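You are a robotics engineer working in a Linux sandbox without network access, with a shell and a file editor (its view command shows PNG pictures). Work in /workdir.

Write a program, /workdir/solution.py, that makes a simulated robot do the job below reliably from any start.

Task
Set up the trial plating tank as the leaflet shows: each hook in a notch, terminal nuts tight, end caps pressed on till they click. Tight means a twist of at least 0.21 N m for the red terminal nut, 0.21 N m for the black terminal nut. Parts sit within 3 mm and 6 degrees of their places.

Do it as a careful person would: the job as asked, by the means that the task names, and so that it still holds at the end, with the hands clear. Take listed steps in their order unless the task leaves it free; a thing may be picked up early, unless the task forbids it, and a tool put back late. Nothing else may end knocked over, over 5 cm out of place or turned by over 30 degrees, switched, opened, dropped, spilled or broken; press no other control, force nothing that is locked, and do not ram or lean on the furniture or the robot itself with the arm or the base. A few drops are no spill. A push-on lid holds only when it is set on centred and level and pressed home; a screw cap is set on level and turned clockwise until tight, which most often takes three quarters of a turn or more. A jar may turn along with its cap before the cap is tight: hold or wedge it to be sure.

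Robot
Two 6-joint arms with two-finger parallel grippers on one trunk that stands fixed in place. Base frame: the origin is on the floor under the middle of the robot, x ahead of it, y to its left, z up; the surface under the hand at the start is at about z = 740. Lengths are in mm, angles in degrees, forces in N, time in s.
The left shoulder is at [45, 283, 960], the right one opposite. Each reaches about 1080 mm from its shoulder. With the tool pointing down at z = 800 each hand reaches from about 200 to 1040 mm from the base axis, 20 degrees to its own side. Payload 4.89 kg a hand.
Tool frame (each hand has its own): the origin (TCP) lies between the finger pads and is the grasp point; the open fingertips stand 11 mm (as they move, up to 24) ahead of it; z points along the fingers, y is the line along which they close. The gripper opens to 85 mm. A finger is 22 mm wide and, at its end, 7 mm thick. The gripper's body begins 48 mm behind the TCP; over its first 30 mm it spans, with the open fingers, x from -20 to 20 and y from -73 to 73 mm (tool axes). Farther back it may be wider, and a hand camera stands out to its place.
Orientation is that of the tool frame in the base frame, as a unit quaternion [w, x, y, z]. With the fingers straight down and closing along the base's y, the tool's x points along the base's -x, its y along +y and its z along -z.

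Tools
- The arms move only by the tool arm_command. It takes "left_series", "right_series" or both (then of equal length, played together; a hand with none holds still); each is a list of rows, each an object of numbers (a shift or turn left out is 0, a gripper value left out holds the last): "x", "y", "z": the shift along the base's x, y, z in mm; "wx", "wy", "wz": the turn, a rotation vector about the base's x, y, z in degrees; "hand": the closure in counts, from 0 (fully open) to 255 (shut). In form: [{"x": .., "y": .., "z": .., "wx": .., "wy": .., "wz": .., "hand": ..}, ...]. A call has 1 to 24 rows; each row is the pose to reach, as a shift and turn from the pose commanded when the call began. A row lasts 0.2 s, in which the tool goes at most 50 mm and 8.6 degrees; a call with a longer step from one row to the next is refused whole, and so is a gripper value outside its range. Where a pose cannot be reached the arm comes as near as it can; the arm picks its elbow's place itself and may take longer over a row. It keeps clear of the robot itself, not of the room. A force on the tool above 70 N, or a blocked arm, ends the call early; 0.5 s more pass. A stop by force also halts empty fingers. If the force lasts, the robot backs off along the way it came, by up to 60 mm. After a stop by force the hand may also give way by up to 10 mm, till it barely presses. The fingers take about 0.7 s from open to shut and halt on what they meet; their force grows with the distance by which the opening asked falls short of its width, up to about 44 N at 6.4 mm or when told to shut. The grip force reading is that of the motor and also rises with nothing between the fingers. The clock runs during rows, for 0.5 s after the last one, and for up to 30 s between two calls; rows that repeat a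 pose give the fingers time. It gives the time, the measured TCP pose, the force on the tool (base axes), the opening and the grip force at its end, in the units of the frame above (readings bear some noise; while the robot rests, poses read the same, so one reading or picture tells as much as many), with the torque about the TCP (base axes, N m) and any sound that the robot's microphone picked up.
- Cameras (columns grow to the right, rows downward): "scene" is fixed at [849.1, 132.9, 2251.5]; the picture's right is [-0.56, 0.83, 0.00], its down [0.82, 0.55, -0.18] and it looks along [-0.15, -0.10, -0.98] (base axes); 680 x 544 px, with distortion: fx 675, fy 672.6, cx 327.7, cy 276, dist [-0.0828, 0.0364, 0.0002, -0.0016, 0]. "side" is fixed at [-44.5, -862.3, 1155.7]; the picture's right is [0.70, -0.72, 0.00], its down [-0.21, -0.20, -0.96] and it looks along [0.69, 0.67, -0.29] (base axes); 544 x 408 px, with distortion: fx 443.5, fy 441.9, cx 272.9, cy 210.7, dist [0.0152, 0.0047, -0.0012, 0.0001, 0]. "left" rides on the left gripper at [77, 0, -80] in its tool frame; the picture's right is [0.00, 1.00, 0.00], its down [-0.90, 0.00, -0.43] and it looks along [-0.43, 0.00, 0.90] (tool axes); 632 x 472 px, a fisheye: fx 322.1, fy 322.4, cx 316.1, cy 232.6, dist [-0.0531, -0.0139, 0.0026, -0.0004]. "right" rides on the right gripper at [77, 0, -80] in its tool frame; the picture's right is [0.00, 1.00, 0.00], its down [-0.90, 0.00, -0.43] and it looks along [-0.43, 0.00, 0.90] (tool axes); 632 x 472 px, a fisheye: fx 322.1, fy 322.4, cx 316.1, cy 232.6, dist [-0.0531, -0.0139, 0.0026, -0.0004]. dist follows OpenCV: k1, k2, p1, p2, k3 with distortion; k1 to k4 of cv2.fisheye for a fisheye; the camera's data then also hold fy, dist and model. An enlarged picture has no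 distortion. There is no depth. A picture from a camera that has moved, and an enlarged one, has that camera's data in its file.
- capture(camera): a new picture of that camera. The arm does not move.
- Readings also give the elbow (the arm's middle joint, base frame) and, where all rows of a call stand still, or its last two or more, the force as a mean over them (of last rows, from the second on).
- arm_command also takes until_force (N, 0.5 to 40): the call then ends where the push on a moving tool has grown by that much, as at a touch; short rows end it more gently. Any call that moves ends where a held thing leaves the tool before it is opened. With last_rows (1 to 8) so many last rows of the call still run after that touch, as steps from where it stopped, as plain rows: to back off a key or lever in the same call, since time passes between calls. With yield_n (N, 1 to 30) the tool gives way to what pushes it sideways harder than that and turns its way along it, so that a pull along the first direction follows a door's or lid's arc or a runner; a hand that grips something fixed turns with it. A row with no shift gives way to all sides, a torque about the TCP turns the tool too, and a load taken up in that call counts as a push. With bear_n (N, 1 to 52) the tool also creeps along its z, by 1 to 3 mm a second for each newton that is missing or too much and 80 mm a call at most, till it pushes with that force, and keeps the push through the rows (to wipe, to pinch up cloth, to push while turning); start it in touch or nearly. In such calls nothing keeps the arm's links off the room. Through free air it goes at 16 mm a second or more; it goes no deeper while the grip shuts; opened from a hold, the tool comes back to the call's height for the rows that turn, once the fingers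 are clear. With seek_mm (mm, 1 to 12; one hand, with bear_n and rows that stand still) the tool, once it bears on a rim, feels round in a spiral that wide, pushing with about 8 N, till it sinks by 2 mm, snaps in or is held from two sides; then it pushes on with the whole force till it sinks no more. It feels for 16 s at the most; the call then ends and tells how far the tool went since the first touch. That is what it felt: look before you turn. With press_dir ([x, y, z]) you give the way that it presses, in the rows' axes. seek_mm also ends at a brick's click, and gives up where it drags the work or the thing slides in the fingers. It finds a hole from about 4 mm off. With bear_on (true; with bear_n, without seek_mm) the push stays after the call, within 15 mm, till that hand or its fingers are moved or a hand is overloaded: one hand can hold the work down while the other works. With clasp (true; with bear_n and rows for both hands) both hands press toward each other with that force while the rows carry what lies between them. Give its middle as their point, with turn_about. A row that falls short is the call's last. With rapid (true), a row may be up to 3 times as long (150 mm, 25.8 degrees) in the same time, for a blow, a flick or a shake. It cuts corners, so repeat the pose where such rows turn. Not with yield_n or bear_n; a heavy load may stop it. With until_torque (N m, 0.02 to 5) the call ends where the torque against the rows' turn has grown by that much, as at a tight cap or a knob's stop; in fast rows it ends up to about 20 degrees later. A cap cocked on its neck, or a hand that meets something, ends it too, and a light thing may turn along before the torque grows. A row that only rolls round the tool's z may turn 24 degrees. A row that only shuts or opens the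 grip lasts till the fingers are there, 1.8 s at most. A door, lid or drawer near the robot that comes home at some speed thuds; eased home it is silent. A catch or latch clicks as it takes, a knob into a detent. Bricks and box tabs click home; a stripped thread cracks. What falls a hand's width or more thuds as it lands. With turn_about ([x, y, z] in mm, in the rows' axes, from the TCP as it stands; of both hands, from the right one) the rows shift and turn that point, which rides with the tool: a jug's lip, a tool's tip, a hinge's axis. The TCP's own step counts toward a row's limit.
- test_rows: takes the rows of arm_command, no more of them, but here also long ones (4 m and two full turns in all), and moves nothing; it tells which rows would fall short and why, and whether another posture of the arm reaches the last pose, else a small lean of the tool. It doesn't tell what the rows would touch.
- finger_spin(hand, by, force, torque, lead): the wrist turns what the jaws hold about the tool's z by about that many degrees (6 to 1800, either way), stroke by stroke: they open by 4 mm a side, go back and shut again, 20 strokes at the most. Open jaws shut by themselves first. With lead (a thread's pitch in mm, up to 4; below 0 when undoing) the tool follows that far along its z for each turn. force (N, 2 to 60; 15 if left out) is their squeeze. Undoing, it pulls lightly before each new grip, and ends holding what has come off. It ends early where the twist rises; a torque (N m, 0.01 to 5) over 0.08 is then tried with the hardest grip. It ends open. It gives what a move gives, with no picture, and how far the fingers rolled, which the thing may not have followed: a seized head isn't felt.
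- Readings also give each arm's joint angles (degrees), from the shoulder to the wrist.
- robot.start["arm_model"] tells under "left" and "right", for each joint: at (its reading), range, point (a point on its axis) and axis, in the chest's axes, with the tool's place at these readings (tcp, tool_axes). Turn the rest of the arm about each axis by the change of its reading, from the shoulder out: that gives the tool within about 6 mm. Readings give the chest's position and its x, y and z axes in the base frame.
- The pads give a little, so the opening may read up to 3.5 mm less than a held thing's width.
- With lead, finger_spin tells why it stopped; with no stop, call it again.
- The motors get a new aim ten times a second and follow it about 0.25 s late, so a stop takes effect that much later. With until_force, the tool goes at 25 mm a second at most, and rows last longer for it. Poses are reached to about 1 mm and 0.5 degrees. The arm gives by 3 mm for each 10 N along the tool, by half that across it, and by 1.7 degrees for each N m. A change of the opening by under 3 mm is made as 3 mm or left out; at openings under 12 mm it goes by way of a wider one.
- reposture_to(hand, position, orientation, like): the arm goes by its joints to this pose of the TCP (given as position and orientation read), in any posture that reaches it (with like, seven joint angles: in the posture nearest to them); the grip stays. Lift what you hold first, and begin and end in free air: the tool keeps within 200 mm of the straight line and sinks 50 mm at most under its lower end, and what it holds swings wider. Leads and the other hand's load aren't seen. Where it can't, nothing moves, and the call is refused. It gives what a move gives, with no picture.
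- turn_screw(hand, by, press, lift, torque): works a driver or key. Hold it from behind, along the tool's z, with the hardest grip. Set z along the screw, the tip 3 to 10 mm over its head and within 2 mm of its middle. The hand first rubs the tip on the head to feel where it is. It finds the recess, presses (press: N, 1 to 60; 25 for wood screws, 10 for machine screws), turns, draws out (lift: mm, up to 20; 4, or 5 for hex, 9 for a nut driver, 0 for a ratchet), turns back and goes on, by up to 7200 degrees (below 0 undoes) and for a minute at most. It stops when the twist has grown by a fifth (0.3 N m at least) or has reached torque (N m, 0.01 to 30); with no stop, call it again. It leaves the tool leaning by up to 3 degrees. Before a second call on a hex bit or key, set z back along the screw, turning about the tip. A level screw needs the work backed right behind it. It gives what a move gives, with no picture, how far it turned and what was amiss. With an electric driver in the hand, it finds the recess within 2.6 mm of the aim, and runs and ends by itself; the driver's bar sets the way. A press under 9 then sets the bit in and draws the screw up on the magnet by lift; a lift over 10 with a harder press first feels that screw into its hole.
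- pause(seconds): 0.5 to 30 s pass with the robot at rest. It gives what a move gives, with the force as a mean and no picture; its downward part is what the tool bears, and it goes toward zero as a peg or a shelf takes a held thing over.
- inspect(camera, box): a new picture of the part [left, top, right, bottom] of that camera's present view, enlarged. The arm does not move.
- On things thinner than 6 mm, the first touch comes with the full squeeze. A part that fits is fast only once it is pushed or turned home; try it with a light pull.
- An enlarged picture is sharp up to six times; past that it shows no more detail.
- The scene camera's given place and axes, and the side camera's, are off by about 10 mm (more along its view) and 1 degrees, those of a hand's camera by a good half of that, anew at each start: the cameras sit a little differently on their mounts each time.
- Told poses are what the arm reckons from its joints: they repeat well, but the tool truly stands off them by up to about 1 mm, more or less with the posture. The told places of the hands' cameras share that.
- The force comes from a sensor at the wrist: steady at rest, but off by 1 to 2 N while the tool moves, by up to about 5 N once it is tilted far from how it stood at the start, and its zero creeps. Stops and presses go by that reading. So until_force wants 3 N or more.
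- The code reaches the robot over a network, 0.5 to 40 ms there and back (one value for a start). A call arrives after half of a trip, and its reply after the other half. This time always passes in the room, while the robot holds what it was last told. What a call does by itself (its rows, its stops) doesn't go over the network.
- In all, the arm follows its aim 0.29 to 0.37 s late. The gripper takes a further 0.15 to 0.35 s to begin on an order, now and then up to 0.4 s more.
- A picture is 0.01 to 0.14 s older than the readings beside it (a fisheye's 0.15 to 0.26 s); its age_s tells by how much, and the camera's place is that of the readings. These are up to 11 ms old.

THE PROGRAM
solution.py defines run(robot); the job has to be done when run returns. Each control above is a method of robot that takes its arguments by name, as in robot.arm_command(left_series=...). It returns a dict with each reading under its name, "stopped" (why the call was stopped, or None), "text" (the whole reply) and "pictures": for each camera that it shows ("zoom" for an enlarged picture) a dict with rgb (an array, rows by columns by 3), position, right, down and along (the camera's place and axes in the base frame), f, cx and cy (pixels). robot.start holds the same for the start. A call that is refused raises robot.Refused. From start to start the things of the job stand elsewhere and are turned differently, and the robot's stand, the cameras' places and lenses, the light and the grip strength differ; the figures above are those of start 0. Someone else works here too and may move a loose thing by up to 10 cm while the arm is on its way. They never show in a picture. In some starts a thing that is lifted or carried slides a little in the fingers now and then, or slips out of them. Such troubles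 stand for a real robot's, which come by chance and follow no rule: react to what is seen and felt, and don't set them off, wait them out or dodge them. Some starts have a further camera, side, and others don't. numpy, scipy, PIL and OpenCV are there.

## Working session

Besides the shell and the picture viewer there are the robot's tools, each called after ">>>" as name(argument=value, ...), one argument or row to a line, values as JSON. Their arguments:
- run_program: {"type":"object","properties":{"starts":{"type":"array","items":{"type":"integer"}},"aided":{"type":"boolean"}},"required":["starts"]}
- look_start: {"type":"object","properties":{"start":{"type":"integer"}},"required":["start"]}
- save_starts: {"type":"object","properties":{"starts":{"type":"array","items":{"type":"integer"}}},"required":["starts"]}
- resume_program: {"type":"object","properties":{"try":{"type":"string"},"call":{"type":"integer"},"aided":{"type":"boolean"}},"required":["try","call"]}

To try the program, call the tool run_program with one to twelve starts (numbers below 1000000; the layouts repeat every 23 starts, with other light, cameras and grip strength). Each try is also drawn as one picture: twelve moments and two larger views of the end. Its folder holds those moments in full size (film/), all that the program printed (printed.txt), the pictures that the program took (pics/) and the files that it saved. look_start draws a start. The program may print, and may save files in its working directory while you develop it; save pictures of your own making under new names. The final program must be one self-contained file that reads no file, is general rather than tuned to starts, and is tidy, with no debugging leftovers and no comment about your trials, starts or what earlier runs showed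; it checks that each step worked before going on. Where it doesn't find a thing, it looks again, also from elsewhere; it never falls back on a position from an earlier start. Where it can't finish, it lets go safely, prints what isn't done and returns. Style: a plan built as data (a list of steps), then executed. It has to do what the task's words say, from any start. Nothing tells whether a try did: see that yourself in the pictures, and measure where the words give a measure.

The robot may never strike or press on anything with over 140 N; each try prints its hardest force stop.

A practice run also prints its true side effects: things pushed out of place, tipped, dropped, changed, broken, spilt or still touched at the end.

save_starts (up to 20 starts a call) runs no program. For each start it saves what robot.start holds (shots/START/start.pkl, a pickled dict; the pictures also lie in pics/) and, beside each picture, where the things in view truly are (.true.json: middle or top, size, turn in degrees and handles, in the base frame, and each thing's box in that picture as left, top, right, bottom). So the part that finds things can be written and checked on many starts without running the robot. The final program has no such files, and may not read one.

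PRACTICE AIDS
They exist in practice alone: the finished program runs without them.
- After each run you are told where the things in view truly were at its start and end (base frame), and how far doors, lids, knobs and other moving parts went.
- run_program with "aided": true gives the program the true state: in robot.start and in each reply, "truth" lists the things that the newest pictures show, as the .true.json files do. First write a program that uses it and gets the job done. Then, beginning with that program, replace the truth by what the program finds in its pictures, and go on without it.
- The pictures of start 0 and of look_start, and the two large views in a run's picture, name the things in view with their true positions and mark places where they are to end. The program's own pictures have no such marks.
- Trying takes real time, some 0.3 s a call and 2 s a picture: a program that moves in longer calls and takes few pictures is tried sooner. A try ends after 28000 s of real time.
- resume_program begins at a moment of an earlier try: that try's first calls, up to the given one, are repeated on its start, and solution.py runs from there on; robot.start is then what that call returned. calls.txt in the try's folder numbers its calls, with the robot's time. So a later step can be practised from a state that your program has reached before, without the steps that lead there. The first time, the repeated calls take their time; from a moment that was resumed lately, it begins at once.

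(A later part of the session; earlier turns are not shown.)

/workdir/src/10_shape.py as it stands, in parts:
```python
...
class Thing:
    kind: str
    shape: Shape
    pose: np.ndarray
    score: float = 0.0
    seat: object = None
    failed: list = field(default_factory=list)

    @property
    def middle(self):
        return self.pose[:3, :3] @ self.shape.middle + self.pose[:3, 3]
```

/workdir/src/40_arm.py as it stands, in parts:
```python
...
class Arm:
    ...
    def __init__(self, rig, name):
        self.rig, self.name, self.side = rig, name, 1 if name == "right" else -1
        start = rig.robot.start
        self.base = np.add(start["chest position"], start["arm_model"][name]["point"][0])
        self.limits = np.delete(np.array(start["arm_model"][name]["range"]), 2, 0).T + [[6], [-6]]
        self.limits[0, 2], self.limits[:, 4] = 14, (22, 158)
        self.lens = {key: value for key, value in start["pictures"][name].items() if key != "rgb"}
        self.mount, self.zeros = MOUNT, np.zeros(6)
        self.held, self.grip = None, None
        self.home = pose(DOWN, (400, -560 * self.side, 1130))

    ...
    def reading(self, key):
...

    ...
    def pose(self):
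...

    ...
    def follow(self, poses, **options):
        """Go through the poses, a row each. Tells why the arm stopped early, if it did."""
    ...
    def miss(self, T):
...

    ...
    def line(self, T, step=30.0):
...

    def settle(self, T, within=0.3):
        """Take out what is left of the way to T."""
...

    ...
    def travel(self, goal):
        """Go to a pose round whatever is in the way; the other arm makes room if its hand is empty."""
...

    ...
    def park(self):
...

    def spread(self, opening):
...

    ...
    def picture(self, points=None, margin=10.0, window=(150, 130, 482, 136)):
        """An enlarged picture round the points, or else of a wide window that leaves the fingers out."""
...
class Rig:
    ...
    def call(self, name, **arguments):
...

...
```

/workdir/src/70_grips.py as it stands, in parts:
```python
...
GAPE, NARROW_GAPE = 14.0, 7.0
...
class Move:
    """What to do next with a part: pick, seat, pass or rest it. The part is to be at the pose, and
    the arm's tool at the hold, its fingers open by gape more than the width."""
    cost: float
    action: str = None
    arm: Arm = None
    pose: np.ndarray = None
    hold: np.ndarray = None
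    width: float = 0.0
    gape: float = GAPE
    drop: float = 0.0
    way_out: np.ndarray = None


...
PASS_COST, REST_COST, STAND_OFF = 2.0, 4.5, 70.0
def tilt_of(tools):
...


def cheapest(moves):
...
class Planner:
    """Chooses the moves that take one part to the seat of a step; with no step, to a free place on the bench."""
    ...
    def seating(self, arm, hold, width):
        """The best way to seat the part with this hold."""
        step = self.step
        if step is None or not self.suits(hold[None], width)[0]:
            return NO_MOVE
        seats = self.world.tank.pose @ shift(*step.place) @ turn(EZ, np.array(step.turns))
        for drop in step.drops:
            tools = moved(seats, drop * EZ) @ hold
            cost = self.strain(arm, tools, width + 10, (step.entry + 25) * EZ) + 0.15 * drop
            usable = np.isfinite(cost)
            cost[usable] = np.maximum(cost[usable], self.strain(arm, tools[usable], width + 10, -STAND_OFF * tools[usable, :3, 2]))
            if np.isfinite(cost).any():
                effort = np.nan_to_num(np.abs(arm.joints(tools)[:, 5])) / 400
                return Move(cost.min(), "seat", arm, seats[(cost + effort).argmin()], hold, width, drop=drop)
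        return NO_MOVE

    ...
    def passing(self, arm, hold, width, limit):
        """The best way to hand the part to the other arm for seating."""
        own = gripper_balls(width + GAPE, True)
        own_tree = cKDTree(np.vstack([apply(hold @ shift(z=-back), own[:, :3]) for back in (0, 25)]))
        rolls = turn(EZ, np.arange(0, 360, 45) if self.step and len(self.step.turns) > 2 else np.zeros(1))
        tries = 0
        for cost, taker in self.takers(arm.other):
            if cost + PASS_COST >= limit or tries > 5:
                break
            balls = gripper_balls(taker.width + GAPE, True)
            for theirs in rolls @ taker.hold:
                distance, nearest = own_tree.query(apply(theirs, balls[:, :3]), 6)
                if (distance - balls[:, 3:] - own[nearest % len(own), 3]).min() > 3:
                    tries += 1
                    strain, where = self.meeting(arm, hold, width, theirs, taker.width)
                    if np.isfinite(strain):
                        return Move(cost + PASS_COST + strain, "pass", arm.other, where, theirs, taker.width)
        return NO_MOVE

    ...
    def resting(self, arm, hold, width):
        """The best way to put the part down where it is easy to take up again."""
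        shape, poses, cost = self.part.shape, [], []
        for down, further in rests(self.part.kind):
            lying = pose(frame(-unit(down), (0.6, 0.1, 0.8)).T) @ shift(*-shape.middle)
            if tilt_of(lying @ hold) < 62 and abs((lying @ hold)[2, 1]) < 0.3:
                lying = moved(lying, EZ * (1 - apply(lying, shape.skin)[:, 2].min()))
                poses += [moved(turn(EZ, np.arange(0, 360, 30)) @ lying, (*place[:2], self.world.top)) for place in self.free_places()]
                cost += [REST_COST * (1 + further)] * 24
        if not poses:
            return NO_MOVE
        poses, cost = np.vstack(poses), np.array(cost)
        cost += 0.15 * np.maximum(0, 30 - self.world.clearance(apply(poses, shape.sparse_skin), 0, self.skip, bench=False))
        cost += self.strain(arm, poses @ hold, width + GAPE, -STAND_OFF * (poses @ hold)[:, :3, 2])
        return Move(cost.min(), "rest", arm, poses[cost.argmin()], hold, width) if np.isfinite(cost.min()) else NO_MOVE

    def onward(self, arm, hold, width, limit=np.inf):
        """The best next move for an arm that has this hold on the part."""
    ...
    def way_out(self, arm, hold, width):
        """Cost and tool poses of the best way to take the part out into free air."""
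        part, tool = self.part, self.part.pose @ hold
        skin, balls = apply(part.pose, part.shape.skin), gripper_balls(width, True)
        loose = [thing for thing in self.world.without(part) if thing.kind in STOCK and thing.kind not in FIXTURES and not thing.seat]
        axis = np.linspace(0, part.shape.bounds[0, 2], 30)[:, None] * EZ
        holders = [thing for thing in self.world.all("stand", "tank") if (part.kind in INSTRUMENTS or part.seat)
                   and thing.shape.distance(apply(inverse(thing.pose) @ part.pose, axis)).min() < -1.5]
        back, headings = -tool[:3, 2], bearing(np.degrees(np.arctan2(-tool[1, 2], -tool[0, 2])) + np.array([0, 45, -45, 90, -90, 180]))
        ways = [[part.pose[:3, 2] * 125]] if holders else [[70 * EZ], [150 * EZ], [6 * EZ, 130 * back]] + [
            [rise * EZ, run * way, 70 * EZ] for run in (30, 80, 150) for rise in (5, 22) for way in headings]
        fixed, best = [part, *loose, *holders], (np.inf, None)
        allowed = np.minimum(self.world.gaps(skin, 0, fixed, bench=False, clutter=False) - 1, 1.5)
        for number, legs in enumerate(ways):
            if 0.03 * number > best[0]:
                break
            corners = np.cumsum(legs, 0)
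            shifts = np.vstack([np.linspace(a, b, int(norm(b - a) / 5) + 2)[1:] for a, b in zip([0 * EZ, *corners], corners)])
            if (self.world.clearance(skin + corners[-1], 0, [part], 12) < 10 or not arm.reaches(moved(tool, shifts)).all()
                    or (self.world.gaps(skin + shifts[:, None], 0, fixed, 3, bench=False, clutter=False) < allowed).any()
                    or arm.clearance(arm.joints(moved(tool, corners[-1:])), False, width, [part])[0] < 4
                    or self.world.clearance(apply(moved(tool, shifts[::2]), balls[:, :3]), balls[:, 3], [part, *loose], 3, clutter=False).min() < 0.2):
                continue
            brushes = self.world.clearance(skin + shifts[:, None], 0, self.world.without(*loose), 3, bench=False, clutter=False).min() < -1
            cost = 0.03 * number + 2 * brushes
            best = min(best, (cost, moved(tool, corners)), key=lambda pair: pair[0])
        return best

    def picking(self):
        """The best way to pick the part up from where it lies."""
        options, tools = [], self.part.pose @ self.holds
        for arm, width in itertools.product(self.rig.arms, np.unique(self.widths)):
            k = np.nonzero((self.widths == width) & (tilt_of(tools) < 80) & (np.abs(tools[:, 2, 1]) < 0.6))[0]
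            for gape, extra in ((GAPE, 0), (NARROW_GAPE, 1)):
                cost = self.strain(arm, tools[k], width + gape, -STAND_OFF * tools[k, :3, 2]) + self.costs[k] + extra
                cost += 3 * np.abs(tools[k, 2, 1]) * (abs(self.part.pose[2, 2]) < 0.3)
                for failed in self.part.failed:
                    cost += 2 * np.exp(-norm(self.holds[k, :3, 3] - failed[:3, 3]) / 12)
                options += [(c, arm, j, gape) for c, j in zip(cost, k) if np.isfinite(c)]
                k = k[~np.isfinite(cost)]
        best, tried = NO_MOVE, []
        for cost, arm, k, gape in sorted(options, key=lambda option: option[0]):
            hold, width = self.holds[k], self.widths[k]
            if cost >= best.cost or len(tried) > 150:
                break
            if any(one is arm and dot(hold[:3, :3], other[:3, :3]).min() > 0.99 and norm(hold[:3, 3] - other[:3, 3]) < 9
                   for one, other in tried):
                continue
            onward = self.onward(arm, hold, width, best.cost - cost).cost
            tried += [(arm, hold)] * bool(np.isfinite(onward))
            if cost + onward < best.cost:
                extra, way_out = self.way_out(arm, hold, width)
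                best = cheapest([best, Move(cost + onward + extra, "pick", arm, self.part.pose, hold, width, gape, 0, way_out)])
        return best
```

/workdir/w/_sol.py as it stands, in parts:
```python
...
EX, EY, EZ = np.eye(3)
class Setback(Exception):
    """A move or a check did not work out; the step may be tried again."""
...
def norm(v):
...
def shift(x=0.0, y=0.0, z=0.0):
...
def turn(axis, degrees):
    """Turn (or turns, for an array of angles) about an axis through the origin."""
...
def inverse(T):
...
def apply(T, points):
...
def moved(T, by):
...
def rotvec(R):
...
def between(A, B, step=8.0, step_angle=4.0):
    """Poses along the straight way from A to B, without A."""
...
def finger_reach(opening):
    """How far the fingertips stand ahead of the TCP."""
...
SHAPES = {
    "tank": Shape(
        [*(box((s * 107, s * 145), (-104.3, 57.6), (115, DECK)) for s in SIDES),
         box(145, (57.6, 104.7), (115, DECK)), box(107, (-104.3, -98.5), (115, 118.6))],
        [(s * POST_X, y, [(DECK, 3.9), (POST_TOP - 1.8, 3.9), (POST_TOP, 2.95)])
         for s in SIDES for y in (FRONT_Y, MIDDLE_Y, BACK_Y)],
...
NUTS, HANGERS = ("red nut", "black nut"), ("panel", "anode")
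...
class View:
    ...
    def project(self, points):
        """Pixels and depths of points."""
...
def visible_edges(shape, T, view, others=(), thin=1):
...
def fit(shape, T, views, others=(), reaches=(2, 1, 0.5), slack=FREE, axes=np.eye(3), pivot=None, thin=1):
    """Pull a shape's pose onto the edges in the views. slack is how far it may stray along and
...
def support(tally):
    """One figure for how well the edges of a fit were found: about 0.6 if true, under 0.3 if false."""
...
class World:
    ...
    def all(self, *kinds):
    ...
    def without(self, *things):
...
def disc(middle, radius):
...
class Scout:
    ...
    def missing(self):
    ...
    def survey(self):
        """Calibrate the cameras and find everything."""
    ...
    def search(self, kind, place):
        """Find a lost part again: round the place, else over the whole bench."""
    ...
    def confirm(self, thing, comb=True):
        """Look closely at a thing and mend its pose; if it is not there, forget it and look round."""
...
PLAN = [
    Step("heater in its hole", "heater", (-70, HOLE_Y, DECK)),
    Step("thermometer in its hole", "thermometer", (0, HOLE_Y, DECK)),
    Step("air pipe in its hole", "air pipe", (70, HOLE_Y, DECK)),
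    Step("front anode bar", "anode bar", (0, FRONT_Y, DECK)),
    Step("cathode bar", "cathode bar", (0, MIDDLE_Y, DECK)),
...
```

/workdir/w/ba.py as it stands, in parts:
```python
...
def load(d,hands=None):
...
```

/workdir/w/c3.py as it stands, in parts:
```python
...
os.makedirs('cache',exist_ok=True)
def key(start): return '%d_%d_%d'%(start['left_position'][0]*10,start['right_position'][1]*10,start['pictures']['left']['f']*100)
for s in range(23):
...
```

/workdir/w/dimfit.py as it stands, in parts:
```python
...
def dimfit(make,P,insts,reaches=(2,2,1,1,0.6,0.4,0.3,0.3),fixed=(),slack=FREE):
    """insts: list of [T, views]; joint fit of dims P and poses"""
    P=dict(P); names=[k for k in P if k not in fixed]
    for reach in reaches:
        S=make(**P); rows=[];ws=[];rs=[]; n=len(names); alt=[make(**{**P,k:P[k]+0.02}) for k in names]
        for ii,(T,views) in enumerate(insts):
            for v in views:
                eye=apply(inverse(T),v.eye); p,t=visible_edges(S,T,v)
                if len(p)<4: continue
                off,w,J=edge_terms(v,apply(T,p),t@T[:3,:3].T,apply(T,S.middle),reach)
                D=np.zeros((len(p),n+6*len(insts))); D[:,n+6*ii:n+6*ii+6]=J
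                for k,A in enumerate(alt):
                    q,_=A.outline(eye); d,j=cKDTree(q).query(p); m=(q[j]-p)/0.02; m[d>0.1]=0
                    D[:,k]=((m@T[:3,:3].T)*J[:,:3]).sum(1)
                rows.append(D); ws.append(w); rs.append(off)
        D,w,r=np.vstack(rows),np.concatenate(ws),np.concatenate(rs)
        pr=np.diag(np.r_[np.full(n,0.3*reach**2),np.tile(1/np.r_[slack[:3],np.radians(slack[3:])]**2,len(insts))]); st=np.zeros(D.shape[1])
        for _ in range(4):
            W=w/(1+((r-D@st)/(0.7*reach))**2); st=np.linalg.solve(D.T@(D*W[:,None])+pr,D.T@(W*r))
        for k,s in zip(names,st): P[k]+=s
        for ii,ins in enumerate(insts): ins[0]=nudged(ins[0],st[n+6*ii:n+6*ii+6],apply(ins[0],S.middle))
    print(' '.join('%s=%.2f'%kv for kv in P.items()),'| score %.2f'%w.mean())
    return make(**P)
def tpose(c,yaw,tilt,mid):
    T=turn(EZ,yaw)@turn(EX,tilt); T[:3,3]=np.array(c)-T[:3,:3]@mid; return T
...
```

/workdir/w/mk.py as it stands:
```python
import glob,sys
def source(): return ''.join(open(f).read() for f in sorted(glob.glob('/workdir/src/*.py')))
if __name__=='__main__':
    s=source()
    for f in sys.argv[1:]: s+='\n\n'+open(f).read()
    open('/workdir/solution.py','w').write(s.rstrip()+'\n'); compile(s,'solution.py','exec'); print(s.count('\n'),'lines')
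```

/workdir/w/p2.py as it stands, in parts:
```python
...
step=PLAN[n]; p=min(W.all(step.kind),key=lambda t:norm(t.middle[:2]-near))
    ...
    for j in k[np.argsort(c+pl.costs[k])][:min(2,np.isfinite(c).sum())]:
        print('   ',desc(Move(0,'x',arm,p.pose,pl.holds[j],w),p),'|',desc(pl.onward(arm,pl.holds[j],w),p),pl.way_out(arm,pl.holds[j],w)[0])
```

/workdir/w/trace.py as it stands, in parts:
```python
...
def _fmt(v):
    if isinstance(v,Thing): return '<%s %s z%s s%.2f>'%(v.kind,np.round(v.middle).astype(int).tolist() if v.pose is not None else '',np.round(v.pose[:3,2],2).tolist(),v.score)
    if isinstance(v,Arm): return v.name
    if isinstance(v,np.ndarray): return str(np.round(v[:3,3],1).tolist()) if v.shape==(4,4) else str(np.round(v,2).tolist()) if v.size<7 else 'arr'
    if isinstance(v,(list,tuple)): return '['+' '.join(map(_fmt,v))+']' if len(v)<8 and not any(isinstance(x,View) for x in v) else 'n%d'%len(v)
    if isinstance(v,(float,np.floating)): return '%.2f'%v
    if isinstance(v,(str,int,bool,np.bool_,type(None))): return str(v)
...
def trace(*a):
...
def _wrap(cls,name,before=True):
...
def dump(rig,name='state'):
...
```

```bash
cd /workdir && export OMP_NUM_THREADS=1 OPENBLAS_NUM_THREADS=1 && cat > src/80_work.py <<'E'
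# ---------------------------------------------------------------------------------------------
# Carrying the moves out
# ---------------------------------------------------------------------------------------------

IN_FINGERS = (8, 0.7, 8, 1.5, 20, 1.5)
ON_BENCH = (4, 4, 0.7, 1, 1, 5)
HOVER, PLAIN = 25.0, 0.33


def differ(A, B):
    """How far apart two poses are: shift in mm and turn in degrees."""
    return norm(A[:3, 3] - B[:3, 3]), norm(rotvec(A[:3, :3] @ B[:3, :3].T))


class Worker:
    def __init__(self, rig, scout):
        self.rig, self.scout, self.world = rig, scout, rig.world

    @property
    def carrier(self):
        return next((arm for arm in self.rig.arms if arm.held), None)

    def seated(self, step):
        return next((thing for thing in self.world.things if thing.seat is step), None)

    def do(self, step):
        for _ in range(12):
            if self.seated(step):
                return True
            try:
                self.advance(step)
            except Setback as setback:
                print(f"{step.label}: {setback}")
                self.recover()
        return False

    def advance(self, step):
        """Make the next move towards a step's end."""
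        arm = self.carrier
        if arm:
            move = Planner(self.rig, arm.held, step).onward(arm, inverse(arm.grip), arm.width)
        else:
            if step.kind in self.scout.missing() and all(part.seat for part in self.world.all(step.kind)):
                self.scout.search(step.kind, self.world.tank.middle)
            move = cheapest(Planner(self.rig, part, step).picking() for part in self.world.all(step.kind) if not part.seat)
        if not move.action:
            raise Setback("no move was found")
        {"pick": self.pick, "pass": self.hand_over, "rest": self.put_down, "seat": self.seat}[move.action](move, step)

    def recover(self):
        for arm in self.rig.arms:
            if arm.held and not self.holds(arm):
                part, place = arm.held, apply(arm.pose @ arm.grip, arm.held.shape.middle)
                arm.held = None
                self.scout.search(part.kind, place)

    # --- seeing

    def holds(self, arm):
        return abs(arm.opening - arm.width + 1.5) < 3.5

    def sight(self, arm, part):
        """Is the part still where it was seen? Mends its pose."""
        view, others = arm.picture(apply(part.pose, part.shape.sparse_skin), 25), self.world.without(part)
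        T, tally = fit(part.shape, part.pose, [view], others, (2, 1.2, 0.7, 0.5), ON_BENCH)
        trace('sight', support(tally), T[:3, 3] - part.pose[:3, 3], differ(T, part.pose))
        if support(tally) < PLAIN or norm(apply(T, part.shape.middle) - part.middle) > 3:
            return False
        part.pose = T
        return True

    def gauge(self, arm, views=None):
        """Measure how the part sits in the fingers."""
        part = arm.held
        views = views or [arm.picture(apply(arm.pose @ arm.grip, part.shape.sparse_skin), 25)]
        tool, found = arm.pose, []
        for swings in ((0,), (-8, 8, -16, 16, -26, 26, -38, 38, -52, 52)):
            for swing in swings:
                guess = tool @ shift(z=14) @ turn(EY, swing) @ shift(z=-14) @ arm.grip
                T, tally = fit(part.shape, guess, views, (), (3, 1.8, 1, 0.6, 0.4), IN_FINGERS, tool[:3, :3], apply(tool, 14 * EZ))
                found.append((support(tally), T))
            score, T = max(found, key=lambda pair: pair[0])
            if score > 0.5:
                break
        D = inverse(tool) @ T @ inverse(arm.grip)
        trace('gauge', score, D[:3, 3], rotvec(D[:3, :3]), arm.opening)
        note(views[0], [(part.shape, T)])
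        if score > PLAIN:
            arm.grip = inverse(tool) @ T
        return score > PLAIN

    def locate_tank(self, view, arm):
        """Mend the tank's pose, and that of all that is seated on it."""
        tank = self.world.tank
        others = self.world.without(tank) + [Thing("load", arm.held.shape, arm.pose @ arm.grip)]
        T, tally = fit(tank.shape, tank.pose, [view], others, (2.5, 1.5, 0.8, 0.5), (4, 4, 0.05, 0.01, 0.01, 1))
        trace('tank', support(tally), T[:3, 3] - tank.pose[:3, 3], differ(T, tank.pose))
        note(view, [(tank.shape, T), (arm.held.shape, arm.pose @ arm.grip)])
        change = T @ inverse(tank.pose)
        for thing in self.world.things:
            if thing is tank or thing.seat:
                thing.pose = change @ thing.pose

    # --- touching

    def feel(self, arm, goal, force=6.0, step=2.0):
        """Go straight to a pose, slowly, or until the tool meets something. Gives what is left of the way."""
        stopped = arm.follow(between(arm.pose, goal, step, 2), until_force=force)
        trace('feel', stopped, goal[:3, 3] - arm.pose[:3, 3], arm.reading('ft_force'))
        return arm.miss(goal)[0]

    def take(self, arm, part, tool, width):
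        """Go in from the stand-off and close the fingers on the part."""
        arm.line(tool @ shift(z=-40))
        arm.settle(tool @ shift(z=-40))
        if self.feel(arm, tool, 8, 4) > 2.5:
            raise Setback(f"the fingers were stopped on their way to the {part.kind}")
        arm.spread(0)
        arm.width = width
        trace('closed', arm.opening, width, arm.reading('ft_force'), arm.reading('grasp_force'))
        if not self.holds(arm):
            raise Setback(f"the fingers did not close on the {part.kind}")

    def let_go(self, arm, gape):
        """Open the fingers and draw them back. Gives the part, which stays where it is."""
        part, arm.held = arm.held, None
        part.pose = arm.pose @ arm.grip
        arm.spread(arm.width + gape)
        self.feel(arm, arm.pose @ shift(z=-STAND_OFF), 12, 5)
        return part

    # --- the four moves

    def pick(self, move, step):
        arm, part = move.arm, move.part
        arm.spread(move.width + move.gape)
        arm.travel(part.pose @ move.hold @ shift(z=-STAND_OFF))
        if not self.sight(arm, part) and not part.confirmed:
            part.confirmed = self.scout.confirm(part)
            return
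        part.confirmed, tool = False, part.pose @ move.hold
        try:
            self.take(arm, part, tool, move.width)
        except Setback:
            part.failed.append(move.hold)
            arm.spread(move.width + move.gape)
            self.feel(arm, tool @ shift(z=-STAND_OFF), 15, 5)
            self.scout.confirm(part)
            raise
        self.world.things.remove(part)
        here = arm.pose
        arm.held, arm.grip = part, inverse(here) @ part.pose
        arm.grip[1, 3] = inverse(move.hold)[1, 3]
        for corner in move.way_out:
            if self.feel(arm, moved(here, corner), 20, 5) > 4:
                raise Setback(f"the {part.kind} did not come free")
        self.gauge(arm)

    def hand_over(self, move, step):
        taker, giver, part = move.arm, move.arm.other, move.part
        taker.spread(move.width + GAPE)
        giver.travel(move.pose @ inverse(giver.grip))
        taker.travel(move.pose @ move.hold @ shift(z=-STAND_OFF))
        points = apply(giver.pose @ giver.grip, part.shape.sparse_skin)
        views = [arm.picture(points, 25) for arm in (taker, giver)]
        for view in views:
            view.blinds = [one.blinds[0] for one in views]
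        self.gauge(giver, views)
        T = giver.pose @ giver.grip
        self.take(taker, part, T @ move.hold, move.width)
        self.let_go(giver, GAPE)
        taker.held, taker.grip = part, inverse(taker.pose) @ T
        giver.park()
        self.gauge(taker)

    def put_down(self, move, step):
        arm = move.arm
        arm.travel(moved(move.pose, 40 * EZ) @ move.hold)
        self.gauge(arm)
        self.feel(arm, moved(move.pose, 6 * EZ) @ inverse(arm.grip), 6, 5)
        self.feel(arm, moved(move.pose, -4 * EZ) @ inverse(arm.grip), 3, 1)
        part = self.let_go(arm, GAPE)
        part.failed = []
        self.world.things.append(part)
        part.confirmed = self.scout.confirm(part)

    def seat(self, move, step):
        arm, part = move.arm, move.part
        place = inverse(self.world.tank.pose) @ move.pose
        hover = moved(move.pose, (step.entry + HOVER) * EZ)
        arm.travel(hover @ move.hold)
        view = arm.picture(np.vstack([apply(hover, part.shape.sparse_skin), disc(move.pose[:3, 3], 50)]), 25)
        self.gauge(arm, [view])
        self.locate_tank(view, arm)
        seat, hold = self.world.tank.pose @ place, inverse(arm.grip)
        if step.kind in HANGERS:
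            aside = 5 * seat[:3, 1]
            arm.line(moved(seat, step.entry * EZ + aside) @ hold)
            self.feel(arm, moved(seat, 27 * EZ + aside) @ hold, 6, 5)
            top = 25
        else:
            top = step.entry + 5
        arm.line(moved(seat, top * EZ) @ hold)
        arm.settle(moved(seat, top * EZ) @ hold)
        self.feel(arm, moved(seat, (top - 16) * EZ) @ hold, 5, 1.5) if top > 20 else None
        if top > 40:
            self.feel(arm, moved(seat, 8 * EZ) @ hold, 6, 5)
        self.feel(arm, moved(seat, (move.drop or -2) * EZ) @ hold, 5, 1.5)
        trace('height', (inverse(seat) @ arm.pose @ arm.grip)[:3, 3])
        if step.kind in NUTS:
            for _ in range(2):
                r = self.rig.call("finger_spin", hand=arm.name, by=1080, force=20, torque=0.3, lead=1.25)
                trace(r['text'][:900])
                trace('height', (inverse(seat) @ arm.pose @ arm.grip)[:3, 3])
        if step.kind == "cap":
            self.feel(arm, moved(seat, -12 * EZ) @ hold, 32, 1)
            trace(self.rig.readings['text'][:900], str([k for k in self.rig.readings]))
            trace('height', (inverse(seat) @ arm.pose @ arm.grip)[:3, 3])
        self.let_go(arm, 10)
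        part.pose, part.seat = seat, step
        self.world.things.append(part)
        view = arm.picture(apply(seat, part.shape.sparse_skin), 25)
        T, tally = fit(part.shape, seat, [view], self.world.without(part), (3, 1.5, 0.7, 0.5), (3, 3, 3, 3, 3, 5))
        trace('check', support(tally), (inverse(seat) @ T)[:3, 3], rotvec((inverse(seat) @ T)[:3, :3]))
        note(view, [(part.shape, T)])


E
python3 - <<'E'
p='/workdir/src/70_grips.py'; s=open(p).read()
s=s.replace("    action: str = None\n","    action: str = None\n    part: Thing = None\n")
s=s.replace('"seat", arm,','"seat", self.part, arm,').replace('"pass", arm.other,','"pass", self.part, arm.other,').replace('"rest", arm,','"rest", self.part, arm,').replace('"pick", arm,','"pick", self.part, arm,')
s=s.replace("(cost, moved(tool, corners))","(cost, corners)").replace("Cost and tool poses of the best way","Cost and corners (as shifts) of the best way")
open(p,'w').write(s)
p='/workdir/src/10_shape.py'; s=open(p).read()
s=s.replace("    seat: object = None\n","    seat: object = None\n    confirmed: bool = False\n"); open(p,'w').write(s)
p='/workdir/src/40_arm.py'; s=open(p).read()
s=s.replace("self.held, self.grip = None, None","self.held, self.grip, self.width = None, None, 0.0"); open(p,'w').write(s)
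p='/workdir/w/p2.py'; s=open(p).read(); s=s.replace("Move(0,'x',arm","Move(0,'x',p,arm"); open(p,'w').write(s)
p='/workdir/w/trace.py'; s=open(p).read()
s=s.replace("    if isinstance(v,Arm)","    if isinstance(v,Move): return _desc(v)\n    if isinstance(v,Arm)")
s+='''
def _desc(m):
    if not m.action: return 'NONE'
    h=m.hold; tip=h[:3,3]+h[:3,2]*finger_reach(m.width)
    return f"{m.action} {m.part.kind} {m.arm.name[0]} c{m.cost:.1f} w{m.width:.0f} tip{tip.round().astype(int).tolist()} rel{tilt_of(h):.0f} tilt{tilt_of(m.pose@h):.0f} at{m.pose[:3,3].round().astype(int).tolist()}"+(f" drop{m.drop}" if m.drop else '')+(' narrow' if m.gape<GAPE else '')
_NOTES=[0]
def note(view,items):
    im=view.rgb[:,:,::-1].copy()
    for k,(shape,T) in enumerate(items):
        p,_=visible_edges(shape,T,view)
        for q in view.project(apply(T,p))[0]: cv2.circle(im,tuple((q*16).astype(int)),14,[(255,0,255),(0,255,0)][k%2],-1,cv2.LINE_AA,4)
    _NOTES[0]+=1; cv2.imwrite('n%03d_c%d.jpg'%(_NOTES[0],_CALLS[0]),im); trace('note',_NOTES[0])
def _key(start): return '%d_%d_%d'%(start['left_position'][0]*10,start['right_position'][1]*10,start['pictures']['scene']['position'][0]*10)
def surveyed(robot):
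    import os
    rig=Rig(robot); scout=Scout(rig); f='/workdir/cache/%s.pkl'%_key(robot.start); _RIG.append(rig)
    if os.path.exists(f):
        S=_pickle.load(open(f,'rb'))
        for a,c in zip(rig.arms,S['cal']): a.mount,a.zeros=c
        rig.world.things=[Thing(k,SHAPES[k],T,sc) for k,T,sc,_ in S['things']]; rig.world.top=S['top']; rig.world.clutter=cKDTree(S['clutter'])
    else:
        scout.survey(); dump(rig,f[:-4])
    dump(rig,'survey')
    return rig,scout
for _n in ('pick','hand_over','put_down','seat','recover'): _wrap(Worker,_n)
'''
open(p,'w').write(s)
p='/workdir/w/c3.py'; s=open(p).read(); s=s.replace("start['pictures']['left']['f']*100","start['pictures']['scene']['position'][0]*10"); open(p,'w').write(s)
E
rm cache/*; python3 w/c3.py > /dev/null; ls cache | wc -l
cat > w/x1.py <<'E'
def run(robot):
    import os; trace(os.getcwd())
    rig,scout=surveyed(robot); worker=Worker(rig,scout)
    try:
        for k in STEPS:
            trace('STEP',k,PLAN[k]); print(k,worker.do(PLAN[k]),end=' ')
        for arm in rig.arms: arm.park()
    except Exception: trace(_tb.format_exc()); print(_tb.format_exc()[-400:])
    dump(rig); print(int(_time.time()-_T0),int(_time.process_time()))
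E
echo "STEPS=[0,2,3,4,6,9]" > w/cfg.py; python3 w/mk.py w/trace.py w/x1.py w/cfg.py
```

```text
15
2183 lines
```

>>> run_program(
  starts=[1],
)

```text
start 1: the program ran to its end; ended at 461 s after 212 calls; force stops 0; side effects: none; picture: runs/013_start1/film.png
truly, at the start (base frame, mm): trial tank middle [621.0, -178.0, 811.0], turned -93.0 degrees; anode bar middle [661.0, 22.0, 761.0], turned 8.0 degrees; nickel anode middle [768.0, -178.0, 745.0], turned -11.0 degrees; nickel anode middle [507.0, -483.0, 745.0], turned 153.0 degrees; cathode bar middle [649.0, 105.0, 761.0], turned 8.0 degrees; brass test panel middle [467.0, -106.0, 761.0], turned -99.0 degrees; brass test panel middle [745.0, -472.0, 750.0], turned -129.0 degrees; brass test panel middle [522.0, -407.0, 752.0], turned 78.0 degrees; anode bar middle [655.0, 64.0, 761.0], turned 8.0 degrees; nickel anode middle [764.0, -362.0, 779.0], turned -93.0 degrees; nickel anode middle [699.0, -401.0, 750.0], turned -100.0 degrees; immersion heater middle [624.0, 236.0, 820.0], turned -80.0 degrees; stem thermometer middle [716.0, 343.0, 762.0], turned -50.0 degrees; air pipe middle [567.0, 226.0, 817.0], turned -80.0 degrees; red terminal nut middle [442.0, -287.0, 751.0], turned 117.0 degrees; end cap middle [397.0, -133.0, 749.0], turned -99.0 degrees
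truly, at the end (base frame, mm): trial tank middle [621.0, -178.0, 811.0], turned -93.0 degrees; anode bar middle [661.0, 22.0, 761.0], turned 8.0 degrees; nickel anode middle [768.0, -178.0, 745.0], turned -11.0 degrees; nickel anode middle [507.0, -483.0, 745.0], turned 153.0 degrees; cathode bar middle [597.0, -178.0, 870.0], turned 87.0 degrees; brass test panel middle [467.0, -106.0, 761.0], turned -99.0 degrees; brass test panel middle [745.0, -472.0, 750.0], turned -129.0 degrees; brass test panel middle [522.0, -407.0, 752.0], turned 78.0 degrees; anode bar middle [547.0, -175.0, 870.0], turned 88.0 degrees; nickel anode middle [764.0, -362.0, 779.0], turned -93.0 degrees; nickel anode middle [699.0, -401.0, 750.0], turned -100.0 degrees; immersion heater middle [704.0, -111.0, 833.0], turned -93.0 degrees; stem thermometer middle [716.0, 343.0, 762.0], turned -50.0 degrees; air pipe middle [697.0, -252.0, 830.0], turned -98.0 degrees; red terminal nut middle [541.0, -300.0, 885.0], turned -53.0 degrees; end cap middle [553.0, -50.0, 882.0], turned 23.0 degrees
0 True 2 True 3 True 4 True front red nut: the fingers did not close on the red nut
6 True 9 True 215 21
```

```bash
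cd /workdir && cut -c1-900 runs/013_start1/trace.txt
```

```text
   0 c0 p0 /workdir/runs/013_start1
   0 c0 p0 STEP 0 heater in its hole
   0 c0 p0 > pick pick heater r c0.6 w26 tip[0, 0, 11] rel0 tilt0 at[624, 236, 850] heater in its hole
  10 c5 p1  sight 0.72 [0.67, 0.07, -0.03] [0.68 0.28]
  16 c10 p1  feel None [-0.04, -0.21, -0.1] [-0.4, 0.2, 0.2]
  17 c11 p1  closed 26.00 26.00 [-0.5, -0.2, 0.3] 28.7
  24 c13 p1  feel None [-0.03, -0.21, -0.1] [-0.6, -0.3, -0.8]
  25 c15 p2  gauge 0.70 [0.22, 0.15, -0.06] [0.09, 0.06, -0.02] 26.00
  25 c15 p2  note 1
  25 c15 p2 > seat seat heater r c0.0 w26 tip[0, 0, 11] rel0 tilt0 at[704, -111, 863] heater in its hole
  29 c18 p3  gauge 0.66 [-0.15, 0.04, 0.15] [0.08, 0.3, 0.0] 26.00
  29 c18 p3  note 2
  29 c18 p3  tank 0.68 [0.08, 0.03, -0.0] [0.08 0.02]
  29 c18 p3  note 3
  35 c23 p3  feel None [-0.14, -0.05, 0.04] [-0.7, -0.6, -0.5]
  39 c24 p3  feel None [0.39, 0.26, 0.44] [-0.5, -0.1, -0.7]
  41 c25 p3  feel stopped in row 7 (right hand): the force on the tool changed by as much as was asked; the commanded pose now lies on the row's line, as far along as the tool got [-0.21, -0.14, -2.36] [-1.0, 0.3, 0.4]
  41 c25 p3  height [0.23, -0.33, 0.36]
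  46 c27 p3  feel None [-0.52, -0.01, -0.61] [-0.1, 0.3, 0.0]
  47 c29 p4  check 0.69 [0.59, -0.87, 0.18] [0.26, -0.13, -0.37]
  47 c29 p4  note 4
  47 c29 p4 STEP 2 air pipe in its hole
  47 c29 p4 > pick pick air pipe r c0.9 w24 tip[0, 0, 5] rel0 tilt0 at[567, 226, 850] air pipe in its hole
  53 c33 p5  sight 0.67 [0.14, 0.27, 0.04] [0.31 0.22]
  59 c38 p5  feel None [0.22, 0.05, -0.4] [-0.5, -0.2, 0.4]
  60 c39 p5  closed 24.00 24.00 [-0.3, -0.2, 1.0] 28.3
  67 c41 p5  feel None [0.25, -0.17, 0.8] [-0.4, -0.2, -0.4]
  68 c43 p6  gauge 0.64 [0.31, -0.03, -0.72] [-0.02, -0.11, -0.0] 24.00
  68 c43 p6  note 5
  68 c43 p6 > seat seat air pipe r c0.0 w24 tip[0, 0, 5] rel0 tilt0 at[697, -251, 863] air pipe in its hole
  74 c46 p7  gauge 0.59 [0.05, -0.02, -0.02] [-0.12, 0.06, 0.0] 24.00
  74 c46 p7  note 6
  74 c46 p7  tank 0.68 [-0.21, 0.13, -0.0] [0.24 0.01]
  74 c46 p7  note 7
  79 c50 p7  feel None [-0.05, 0.12, -0.41] [0.0, -0.4, 0.1]
  83 c51 p7  feel None [-0.32, 0.02, 0.29] [-0.3, -0.3, 0.2]
  85 c52 p7  feel stopped in row 7 (right hand): the force on the tool changed by as much as was asked; the commanded pose now lies on the row's line, as far along as the tool got [-0.12, 0.32, -2.51] [0.0, 0.0, 1.3]
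  85 c52 p7  height [-0.31, -0.09, 0.51]
  90 c54 p7  feel None [0.35, 0.28, 0.3] [-0.6, -0.2, 0.3]
  91 c56 p8  check 0.59 [-0.22, -0.48, 0.2] [0.21, -0.11, -0.0]
  91 c56 p8  note 8
  91 c56 p8 STEP 3 front anode bar
  91 c56 p8 > pick pick anode bar r c0.4 w13 tip[0, 0, -3] rel0 tilt1 at[656, 64, 754] front anode bar
  99 c60 p9  sight 0.78 [-0.28, -0.45, 0.24] [0.58 0.16]
 105 c65 p9  feel None [0.17, -0.2, -0.21] [-0.8, -0.2, 0.5]
 107 c66 p9  closed 14.00 13.20 [-0.9, -0.2, 1.3] 29.1
 110 c67 p9  feel None [-0.02, 0.29, 0.2] [-0.6, 0.1, -4.1]
 111 c69 p10  gauge 0.69 [0.51, -0.05, -0.2] [1.17, 0.86, -0.08] 14.00
 111 c69 p10  note 9
 111 c69 p10 > seat seat anode bar r c0.0 w13 tip[-1, -1, -3] rel1 tilt1 at[547, -174, 863] front anode bar
 117 c72 p11  gauge 0.70 [-0.07, 0.02, -0.03] [0.02, -1.25, 0.38] 14.00
 117 c72 p11  note 10
 117 c72 p11  tank 0.73 [-0.23, -0.46, 0.0] [0.52 0.08]
 117 c72 p11  note 11
 123 c77 p11  feel None [0.19, 0.33, 0.4] [-0.3, 0.0, -3.9]
 125 c78 p11  feel stopped in row 7 (right hand): the force on the tool changed by as much as was asked; the commanded pose now lies on the row's line, as far along as the tool got [-0.2, -0.17, -2.7] [-0.8, -0.2, -2.8]
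 125 c78 p11  height [-0.3, 0.19, 0.7]
 130 c80 p11  feel None [0.67, -0.09, 0.19] [-0.4, -0.1, -0.5]
 131 c82 p12  check 0.78 [-0.61, -0.22, 1.3] [-0.35, -0.16, -0.03]
 131 c82 p12  note 12
 131 c82 p12 STEP 4 cathode bar
 131 c82 p12 > pick pick cathode bar r c0.7 w13 tip[0, 0, -3] rel0 tilt1 at[650, 106, 754] cathode bar
 137 c86 p13  sight 0.77 [-0.53, -0.3, 0.32] [0.69 0.29]
 143 c91 p13  feel None [0.06, -0.52, -0.05] [0.0, 0.3, 0.5]
 144 c92 p13  closed 14.00 13.20 [-0.7, 0.0, 0.7] 28.6
 148 c93 p13  feel None [-0.72, 0.59, -0.5] [-1.3, 0.2, -4.3]
 149 c95 p14  gauge 0.74 [-0.55, 0.1, 0.05] [0.71, 0.9, -0.34] 14.00
 149 c95 p14  note 13
 149 c95 p14 > seat seat cathode bar r c0.0 w13 tip[0, 0, -3] rel2 tilt1 at[597, -177, 863] cathode bar
 154 c98 p15  gauge 0.71 [0.09, -0.15, -0.11] [-0.06, -0.3, 0.28] 14.00
 154 c98 p15  note 14
 154 c98 p15  tank 0.73 [0.42, 0.02, -0.03] [0.43 0.04]
 154 c98 p15  note 15
 160 c103 p15  feel None [0.62, 0.06, -0.24] [0.2, 0.0, -3.4]
 162 c104 p15  feel stopped in row 7 (right hand): the force on the tool changed by as much as was asked; the commanded pose now lies on the row's line, as far along as the tool got [-0.08, -0.24, -2.94] [-0.8, 0.0, -2.5]
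 162 c104 p15  height [0.26, -0.09, 0.94]
 167 c106 p15  feel None [0.62, 0.34, 0.29] [-0.7, -0.2, -0.2]
 168 c108 p16  check 0.74 [0.52, 0.19, 0.78] [0.12, 0.09, -0.06]
 168 c108 p16  note 16
 168 c108 p16 STEP 6 front red nut
 168 c108 p16 > pick pick red nut r c0.7 w27 tip[0, 0, 10] rel0 tilt1 at[443, -287, 739] front red nut
 176 c112 p17  sight 0.51 [0.23, -0.23, 0.1] [0.33 0.07]
 182 c117 p17  feel None [-0.32, -0.21, -0.19] [-1.0, -0.3, 0.4]
 184 c118 p17  closed 0.00 27.20 [-0.9, -0.2, 0.6] 19.7
 188 c120 p17  feel None [0.57, 0.0, 0.61] [-0.4, 0.3, -0.2]
 188 c120 p17  > confirm <red nut [443, -287, 750] z[-0.01, 0.0, 1.0] s0.59>
 209 c135 p22   > comb [442.92, -287.33, 754.0] 110 None n5
 231 c153 p28    = find [<red nut [453, -233, 751] z[0.01, 0.0, 1.0] s0.59>]
 231 c153 p28  = confirm False
 231 c153 p28 ! pick the fingers did not close on the red nut
 231 c153 p28 > recover
 231 c153 p28 > pick pick red nut l c0.8 w27 tip[0, 0, 10] rel0 tilt0 at[453, -233, 740] front red nut
 250 c160 p29  sight 0.52 [0.5, 0.08, 0.14] [0.52 0.07]
 256 c165 p29  feel None [-0.17, -0.38, -0.25] [-0.1, -0.4, 0.1]
 257 c166 p29  closed 27.60 27.20 [-0.2, 0.0, -0.2] 29.5
 261 c167 p29  feel None [0.57, -0.48, -0.63] [-0.3, 0.2, -0.7]
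 262 c169 p30  gauge 0.51 [-0.36, 0.15, -0.46] [-0.08, 1.59, 0.01] 27.60
 262 c169 p30  note 17
 262 c169 p30 > seat seat red nut l c0.0 w27 tip[0, 0, 8] rel2 tilt2 at[542, -300, 873] front red nut
 265 c172 p31  gauge 0.45 [-0.07, 0.06, -0.06] [0.09, 0.26, -0.0] 27.60
 265 c172 p31  note 18
 265 c172 p31  tank 0.70 [0.42, -0.31, -0.0] [0.52 0.02]
 265 c172 p31  note 19
 270 c177 p31  feel stopped in row 5 (left hand): the force on the tool changed by as much as was asked; the commanded pose now lies on the row's line, as far along as the tool got [0.23, -0.12, -10.34] [-0.4, 0.6, 0.1]
 270 c177 p31  height [-0.33, 0.2, 8.34]
 334 c178 p31  time_s: 334.7
left_position: [540.9, -298.8, 907.9]
left_orientation: [0.016, 0.988, -0.154, 0.004]
left_ft_force: [-0.7, 0.0, -0.4]
left_mean force: [-0.49, -0.04, -0.35]
left_wrist_torque: [0.0, -0.11, 0.0]
left_opening: 41.2
left_grasp_force: 0.1
left_joint angles: [47.0, 57.4, 0.0, 38.7, 97.5, 88.9, -150.7]
left_elbow: [299.2, 153.1, 1189.0]
right_position: [399.7, -559.3, 1131.0]
right_orientation: [-0.001, -0.001, 1.0, -0.003]
right_ft_force: [-0.8, -0.2, 0.0]
right_mean force: [-0.89, -0.18, -0.07]
right_wrist_torque: [0.02, -0.12, 0.0]
right_opening: 41.2
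right_grasp_force: 0.1
right_joint angles: [-43.5, -20.6, 0.0, 108.4, 87.9, 90.3, -43.6]
right_elbow: [-44.0, -312.1, 1358.0]
chest position: [0.2, 0.0, 960.1]
chest axes: [[1.0, 0.0, 0.0], [0.0, 1.0, 0.0], [0.0, 0.0, 1.0]]
fingers rolled: 1050.0
strokes: 7
 334 c178 p31  height [-0.06, -0.59, 4.48]
 396 c179 p31  time_s: 396.9
left_position: [541.2, -300.1, 906.6]
left_orientation: [0.008, 0.989, -0.15, -0.001]
left_ft_force: [-0.6, 0.3, -0.3]
left_mean force: [-1.38, 0.5, -0.17]
left_wrist_torque: [-0.04, -0.08, -0.02]
left_opening: 40.8
left_grasp_force: 0.0
left_joint angles: [47.1, 58.5, 0.0, 36.5, 95.5, 89.2, -150.1]
left_elbow: [300.9, 149.9, 1182.1]
right_position: [399.7, -559.3, 1131.0]
right_orientation: [-0.001, -0.001, 1.0, -0.003]
right_ft_force: [-0.8, 0.3, 0.1]
right_mean force: [-0.63, 0.13, 0.09]
right_wrist_torque: [-0.05, -0.1, -0.02]
right_opening: 41.2
right_grasp_force: 0.2
right_joint angles: [-43.5, -20.6, 0.0, 108.4, 87.9, 90.3, -43.6]
right_elbow: [-44.0, -312.1, 1358.0]
chest position: [0.2, 0.0, 960.1]
chest axes: [[1.0, 0.0, 0.0], [0.0, 1.0, 0.0], [0.0, 0.0, 1.0]]
fingers rolled: 900.0
strokes: 6
 396 c179 p31  height [0.04, -1.32, 3.15]
 401 c181 p31  feel None [-0.05, -0.69, 0.19] [-0.8, 0.1, -1.0]
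 402 c183 p32  check 0.54 [-0.83, 0.19, 1.5] [0.32, 0.07, 0.06]
 402 c183 p32  note 20
 402 c183 p32 STEP 9 front end cap
 402 c183 p32 > pick pick cap r c0.5 w18 tip[0, 0, 4] rel0 tilt1 at[398, -133, 740] front end cap
 423 c189 p33  sight 0.61 [0.05, -0.4, 0.06] [0.41 0.18]
 429 c194 p33  feel None [0.27, -0.5, 0.24] [-0.6, 0.5, 0.7]
 430 c195 p33  closed 17.60 18.00 [-0.5, 0.5, 0.7] 28.3
 433 c196 p33  feel None [-0.42, -0.01, -0.3] [-0.7, -0.6, -0.5]
 434 c198 p34  gauge 0.54 [-0.66, 0.06, 0.47] [-0.09, 0.89, -0.0] 17.60
 434 c198 p34  note 21
 434 c198 p34 > seat seat cap r c0.0 w18 tip[0, 1, 4] rel1 tilt1 at[553, -50, 872] front end cap
 442 c202 p35  gauge 0.51 [-0.14, -0.01, 0.25] [-0.08, 0.07, 0.0] 17.60
 442 c202 p35  note 22
 442 c202 p35  tank 0.67 [-0.71, 0.64, -0.0] [0.96 0.02]
 442 c202 p35  note 23
 446 c205 p35  feel stopped in row 11 (right hand): the force on the tool changed by as much as was asked; the commanded pose now lies on the row's line, as far along as the tool got [-0.59, -0.43, -3.4] [-0.4, 0.0, 1.0]
 446 c205 p35  height [-0.14, -0.71, 1.4]
 450 c206 p35  feel None [-0.29, -0.63, -10.4] [-2.8, 0.8, 23.6]
 450 c206 p35  time_s: 450.3
left_position: [399.6, 559.3, 1129.1]
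left_orientation: [-0.001, 0.002, 1.0, -0.003]
left_ft_force: [-0.7, 0.3, -0.6]
left_wrist_torque: [-0.03, -0.13, 0.01]
left_opening: 36.9
left_grasp_force: 0.1
left_joint angles: [-43.7, -20.4, 0.0, 108.5, 87.8, 89.9, -43.9]
left_elbow: [-42.9, 311.9, 1358.1]
right_position: [552.0, -50.0, 899.9]
right_orientation: [0.017, -0.483, 0.876, 0.003]
right_ft_force: [-2.8, 0.8, 23.6]
right_wrist_torque: [0.02, 0.02, 0.03]
right_opening: 17.6
right_grasp_force: 28.4
right_joint angles: [24.2, 22.7, 0.0, 100.4, 125.0, 89.5, -33.6]
right_elbow: [206.9, -346.0, 1351.9]
right joints allow a turn about the tool's z of: [200.0, -140.0]
chest position: [-0.2, 0.0, 960.1]
chest axes: [[1.0, 0.0, 0.0005], [0.0, 1.0, 0.0], [-0.0005, 0.0, 1.0]]
heard: snap ['stopped', 'text', 'time_s', 'left_position', 'left_orientation', 'left_ft_force', 'left_wrist_torque', 'left_opening', 'left_grasp_force', 'left_joint angles', 'left_elbow', 'right_position', 'right_orientation', 'right_ft_force', 'right_wrist_torque', 'right_opening', 'right_grasp_force', 'right_joint angles', 'right_elbow', "right joints allow a turn about the tool's z of", 'chest position', 'chest axes', 'heard', 'pictures']
 450 c206 p35  height [0.26, -0.93, -1.58]
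 455 c208 p35  feel None [0.39, 1.01, 10.86] [-0.3, 0.1, 0.2]
 456 c210 p36  check 0.62 [-0.05, 0.12, 1.05] [0.04, -0.09, -0.0]
 456 c210 p36  note 24
```

View /workdir/runs/013_start1/film.png

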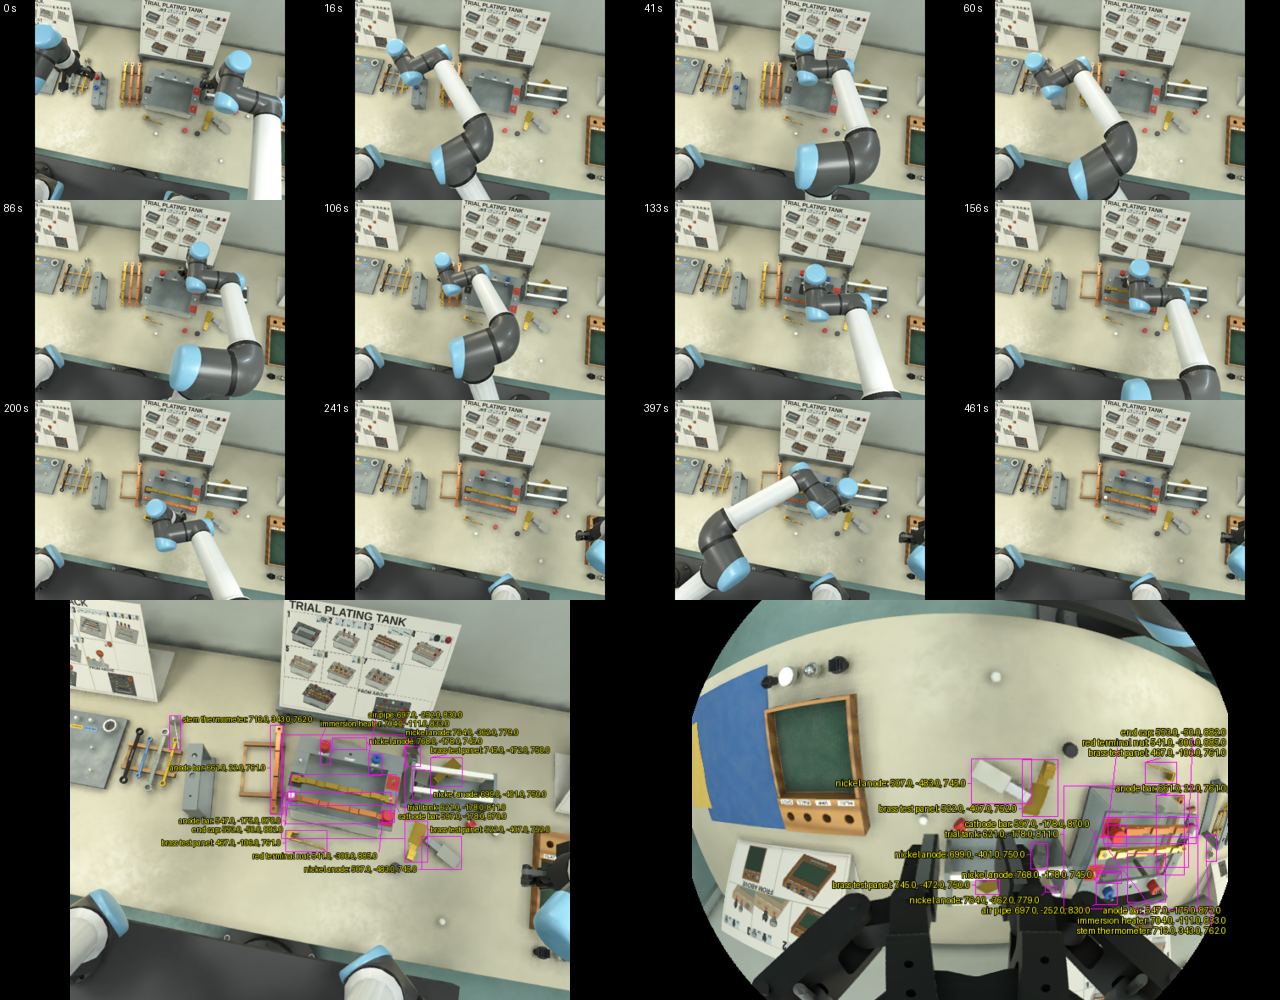

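```bash
cd /workdir && export OMP_NUM_THREADS=1 OPENBLAS_NUM_THREADS=1 && python3 - <<'E'
p='/workdir/src/80_work.py'; s=open(p).read()
old=s[s.index("            for _ in range(2):\n                r = self"):s.index("        if step.kind == \"cap\":")]
new='''            for _ in range(4):
                r = self.rig.call("finger_spin", hand=arm.name, by=1050, force=20, torque=0.3, lead=1.25)
                trace(str({k: v for k, v in r.items() if k[:4] not in ('left', 'righ', 'ches', 'text', 'pict')}))
                trace('height', (inverse(seat) @ arm.pose @ arm.grip)[:3, 3], arm.reading('wrist_torque'))
                if r['fingers rolled'] < 800:
                    break
'''
s=s.replace(old,new).replace("trace(self.rig.readings['text'][:900], str([k for k in self.rig.readings]))","trace(str(self.rig.readings.get('heard')))")
s=s.replace("trace('feel', stopped,","trace('feel', stopped and stopped[:60],")
s=s.replace("""            except Setback as setback:
                print(f"{step.label}: {setback}")
""","""            except Setback as setback:
                trace('SETBACK', str(setback))
                if 'no move' in str(setback):
                    return False
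""")
open(p,'w').write(s)
E
echo "STEPS=[1,3,4,6,12,13,15]" > w/cfg.py; python3 w/mk.py w/trace.py w/x1.py w/cfg.py
```

```text
2187 lines
```

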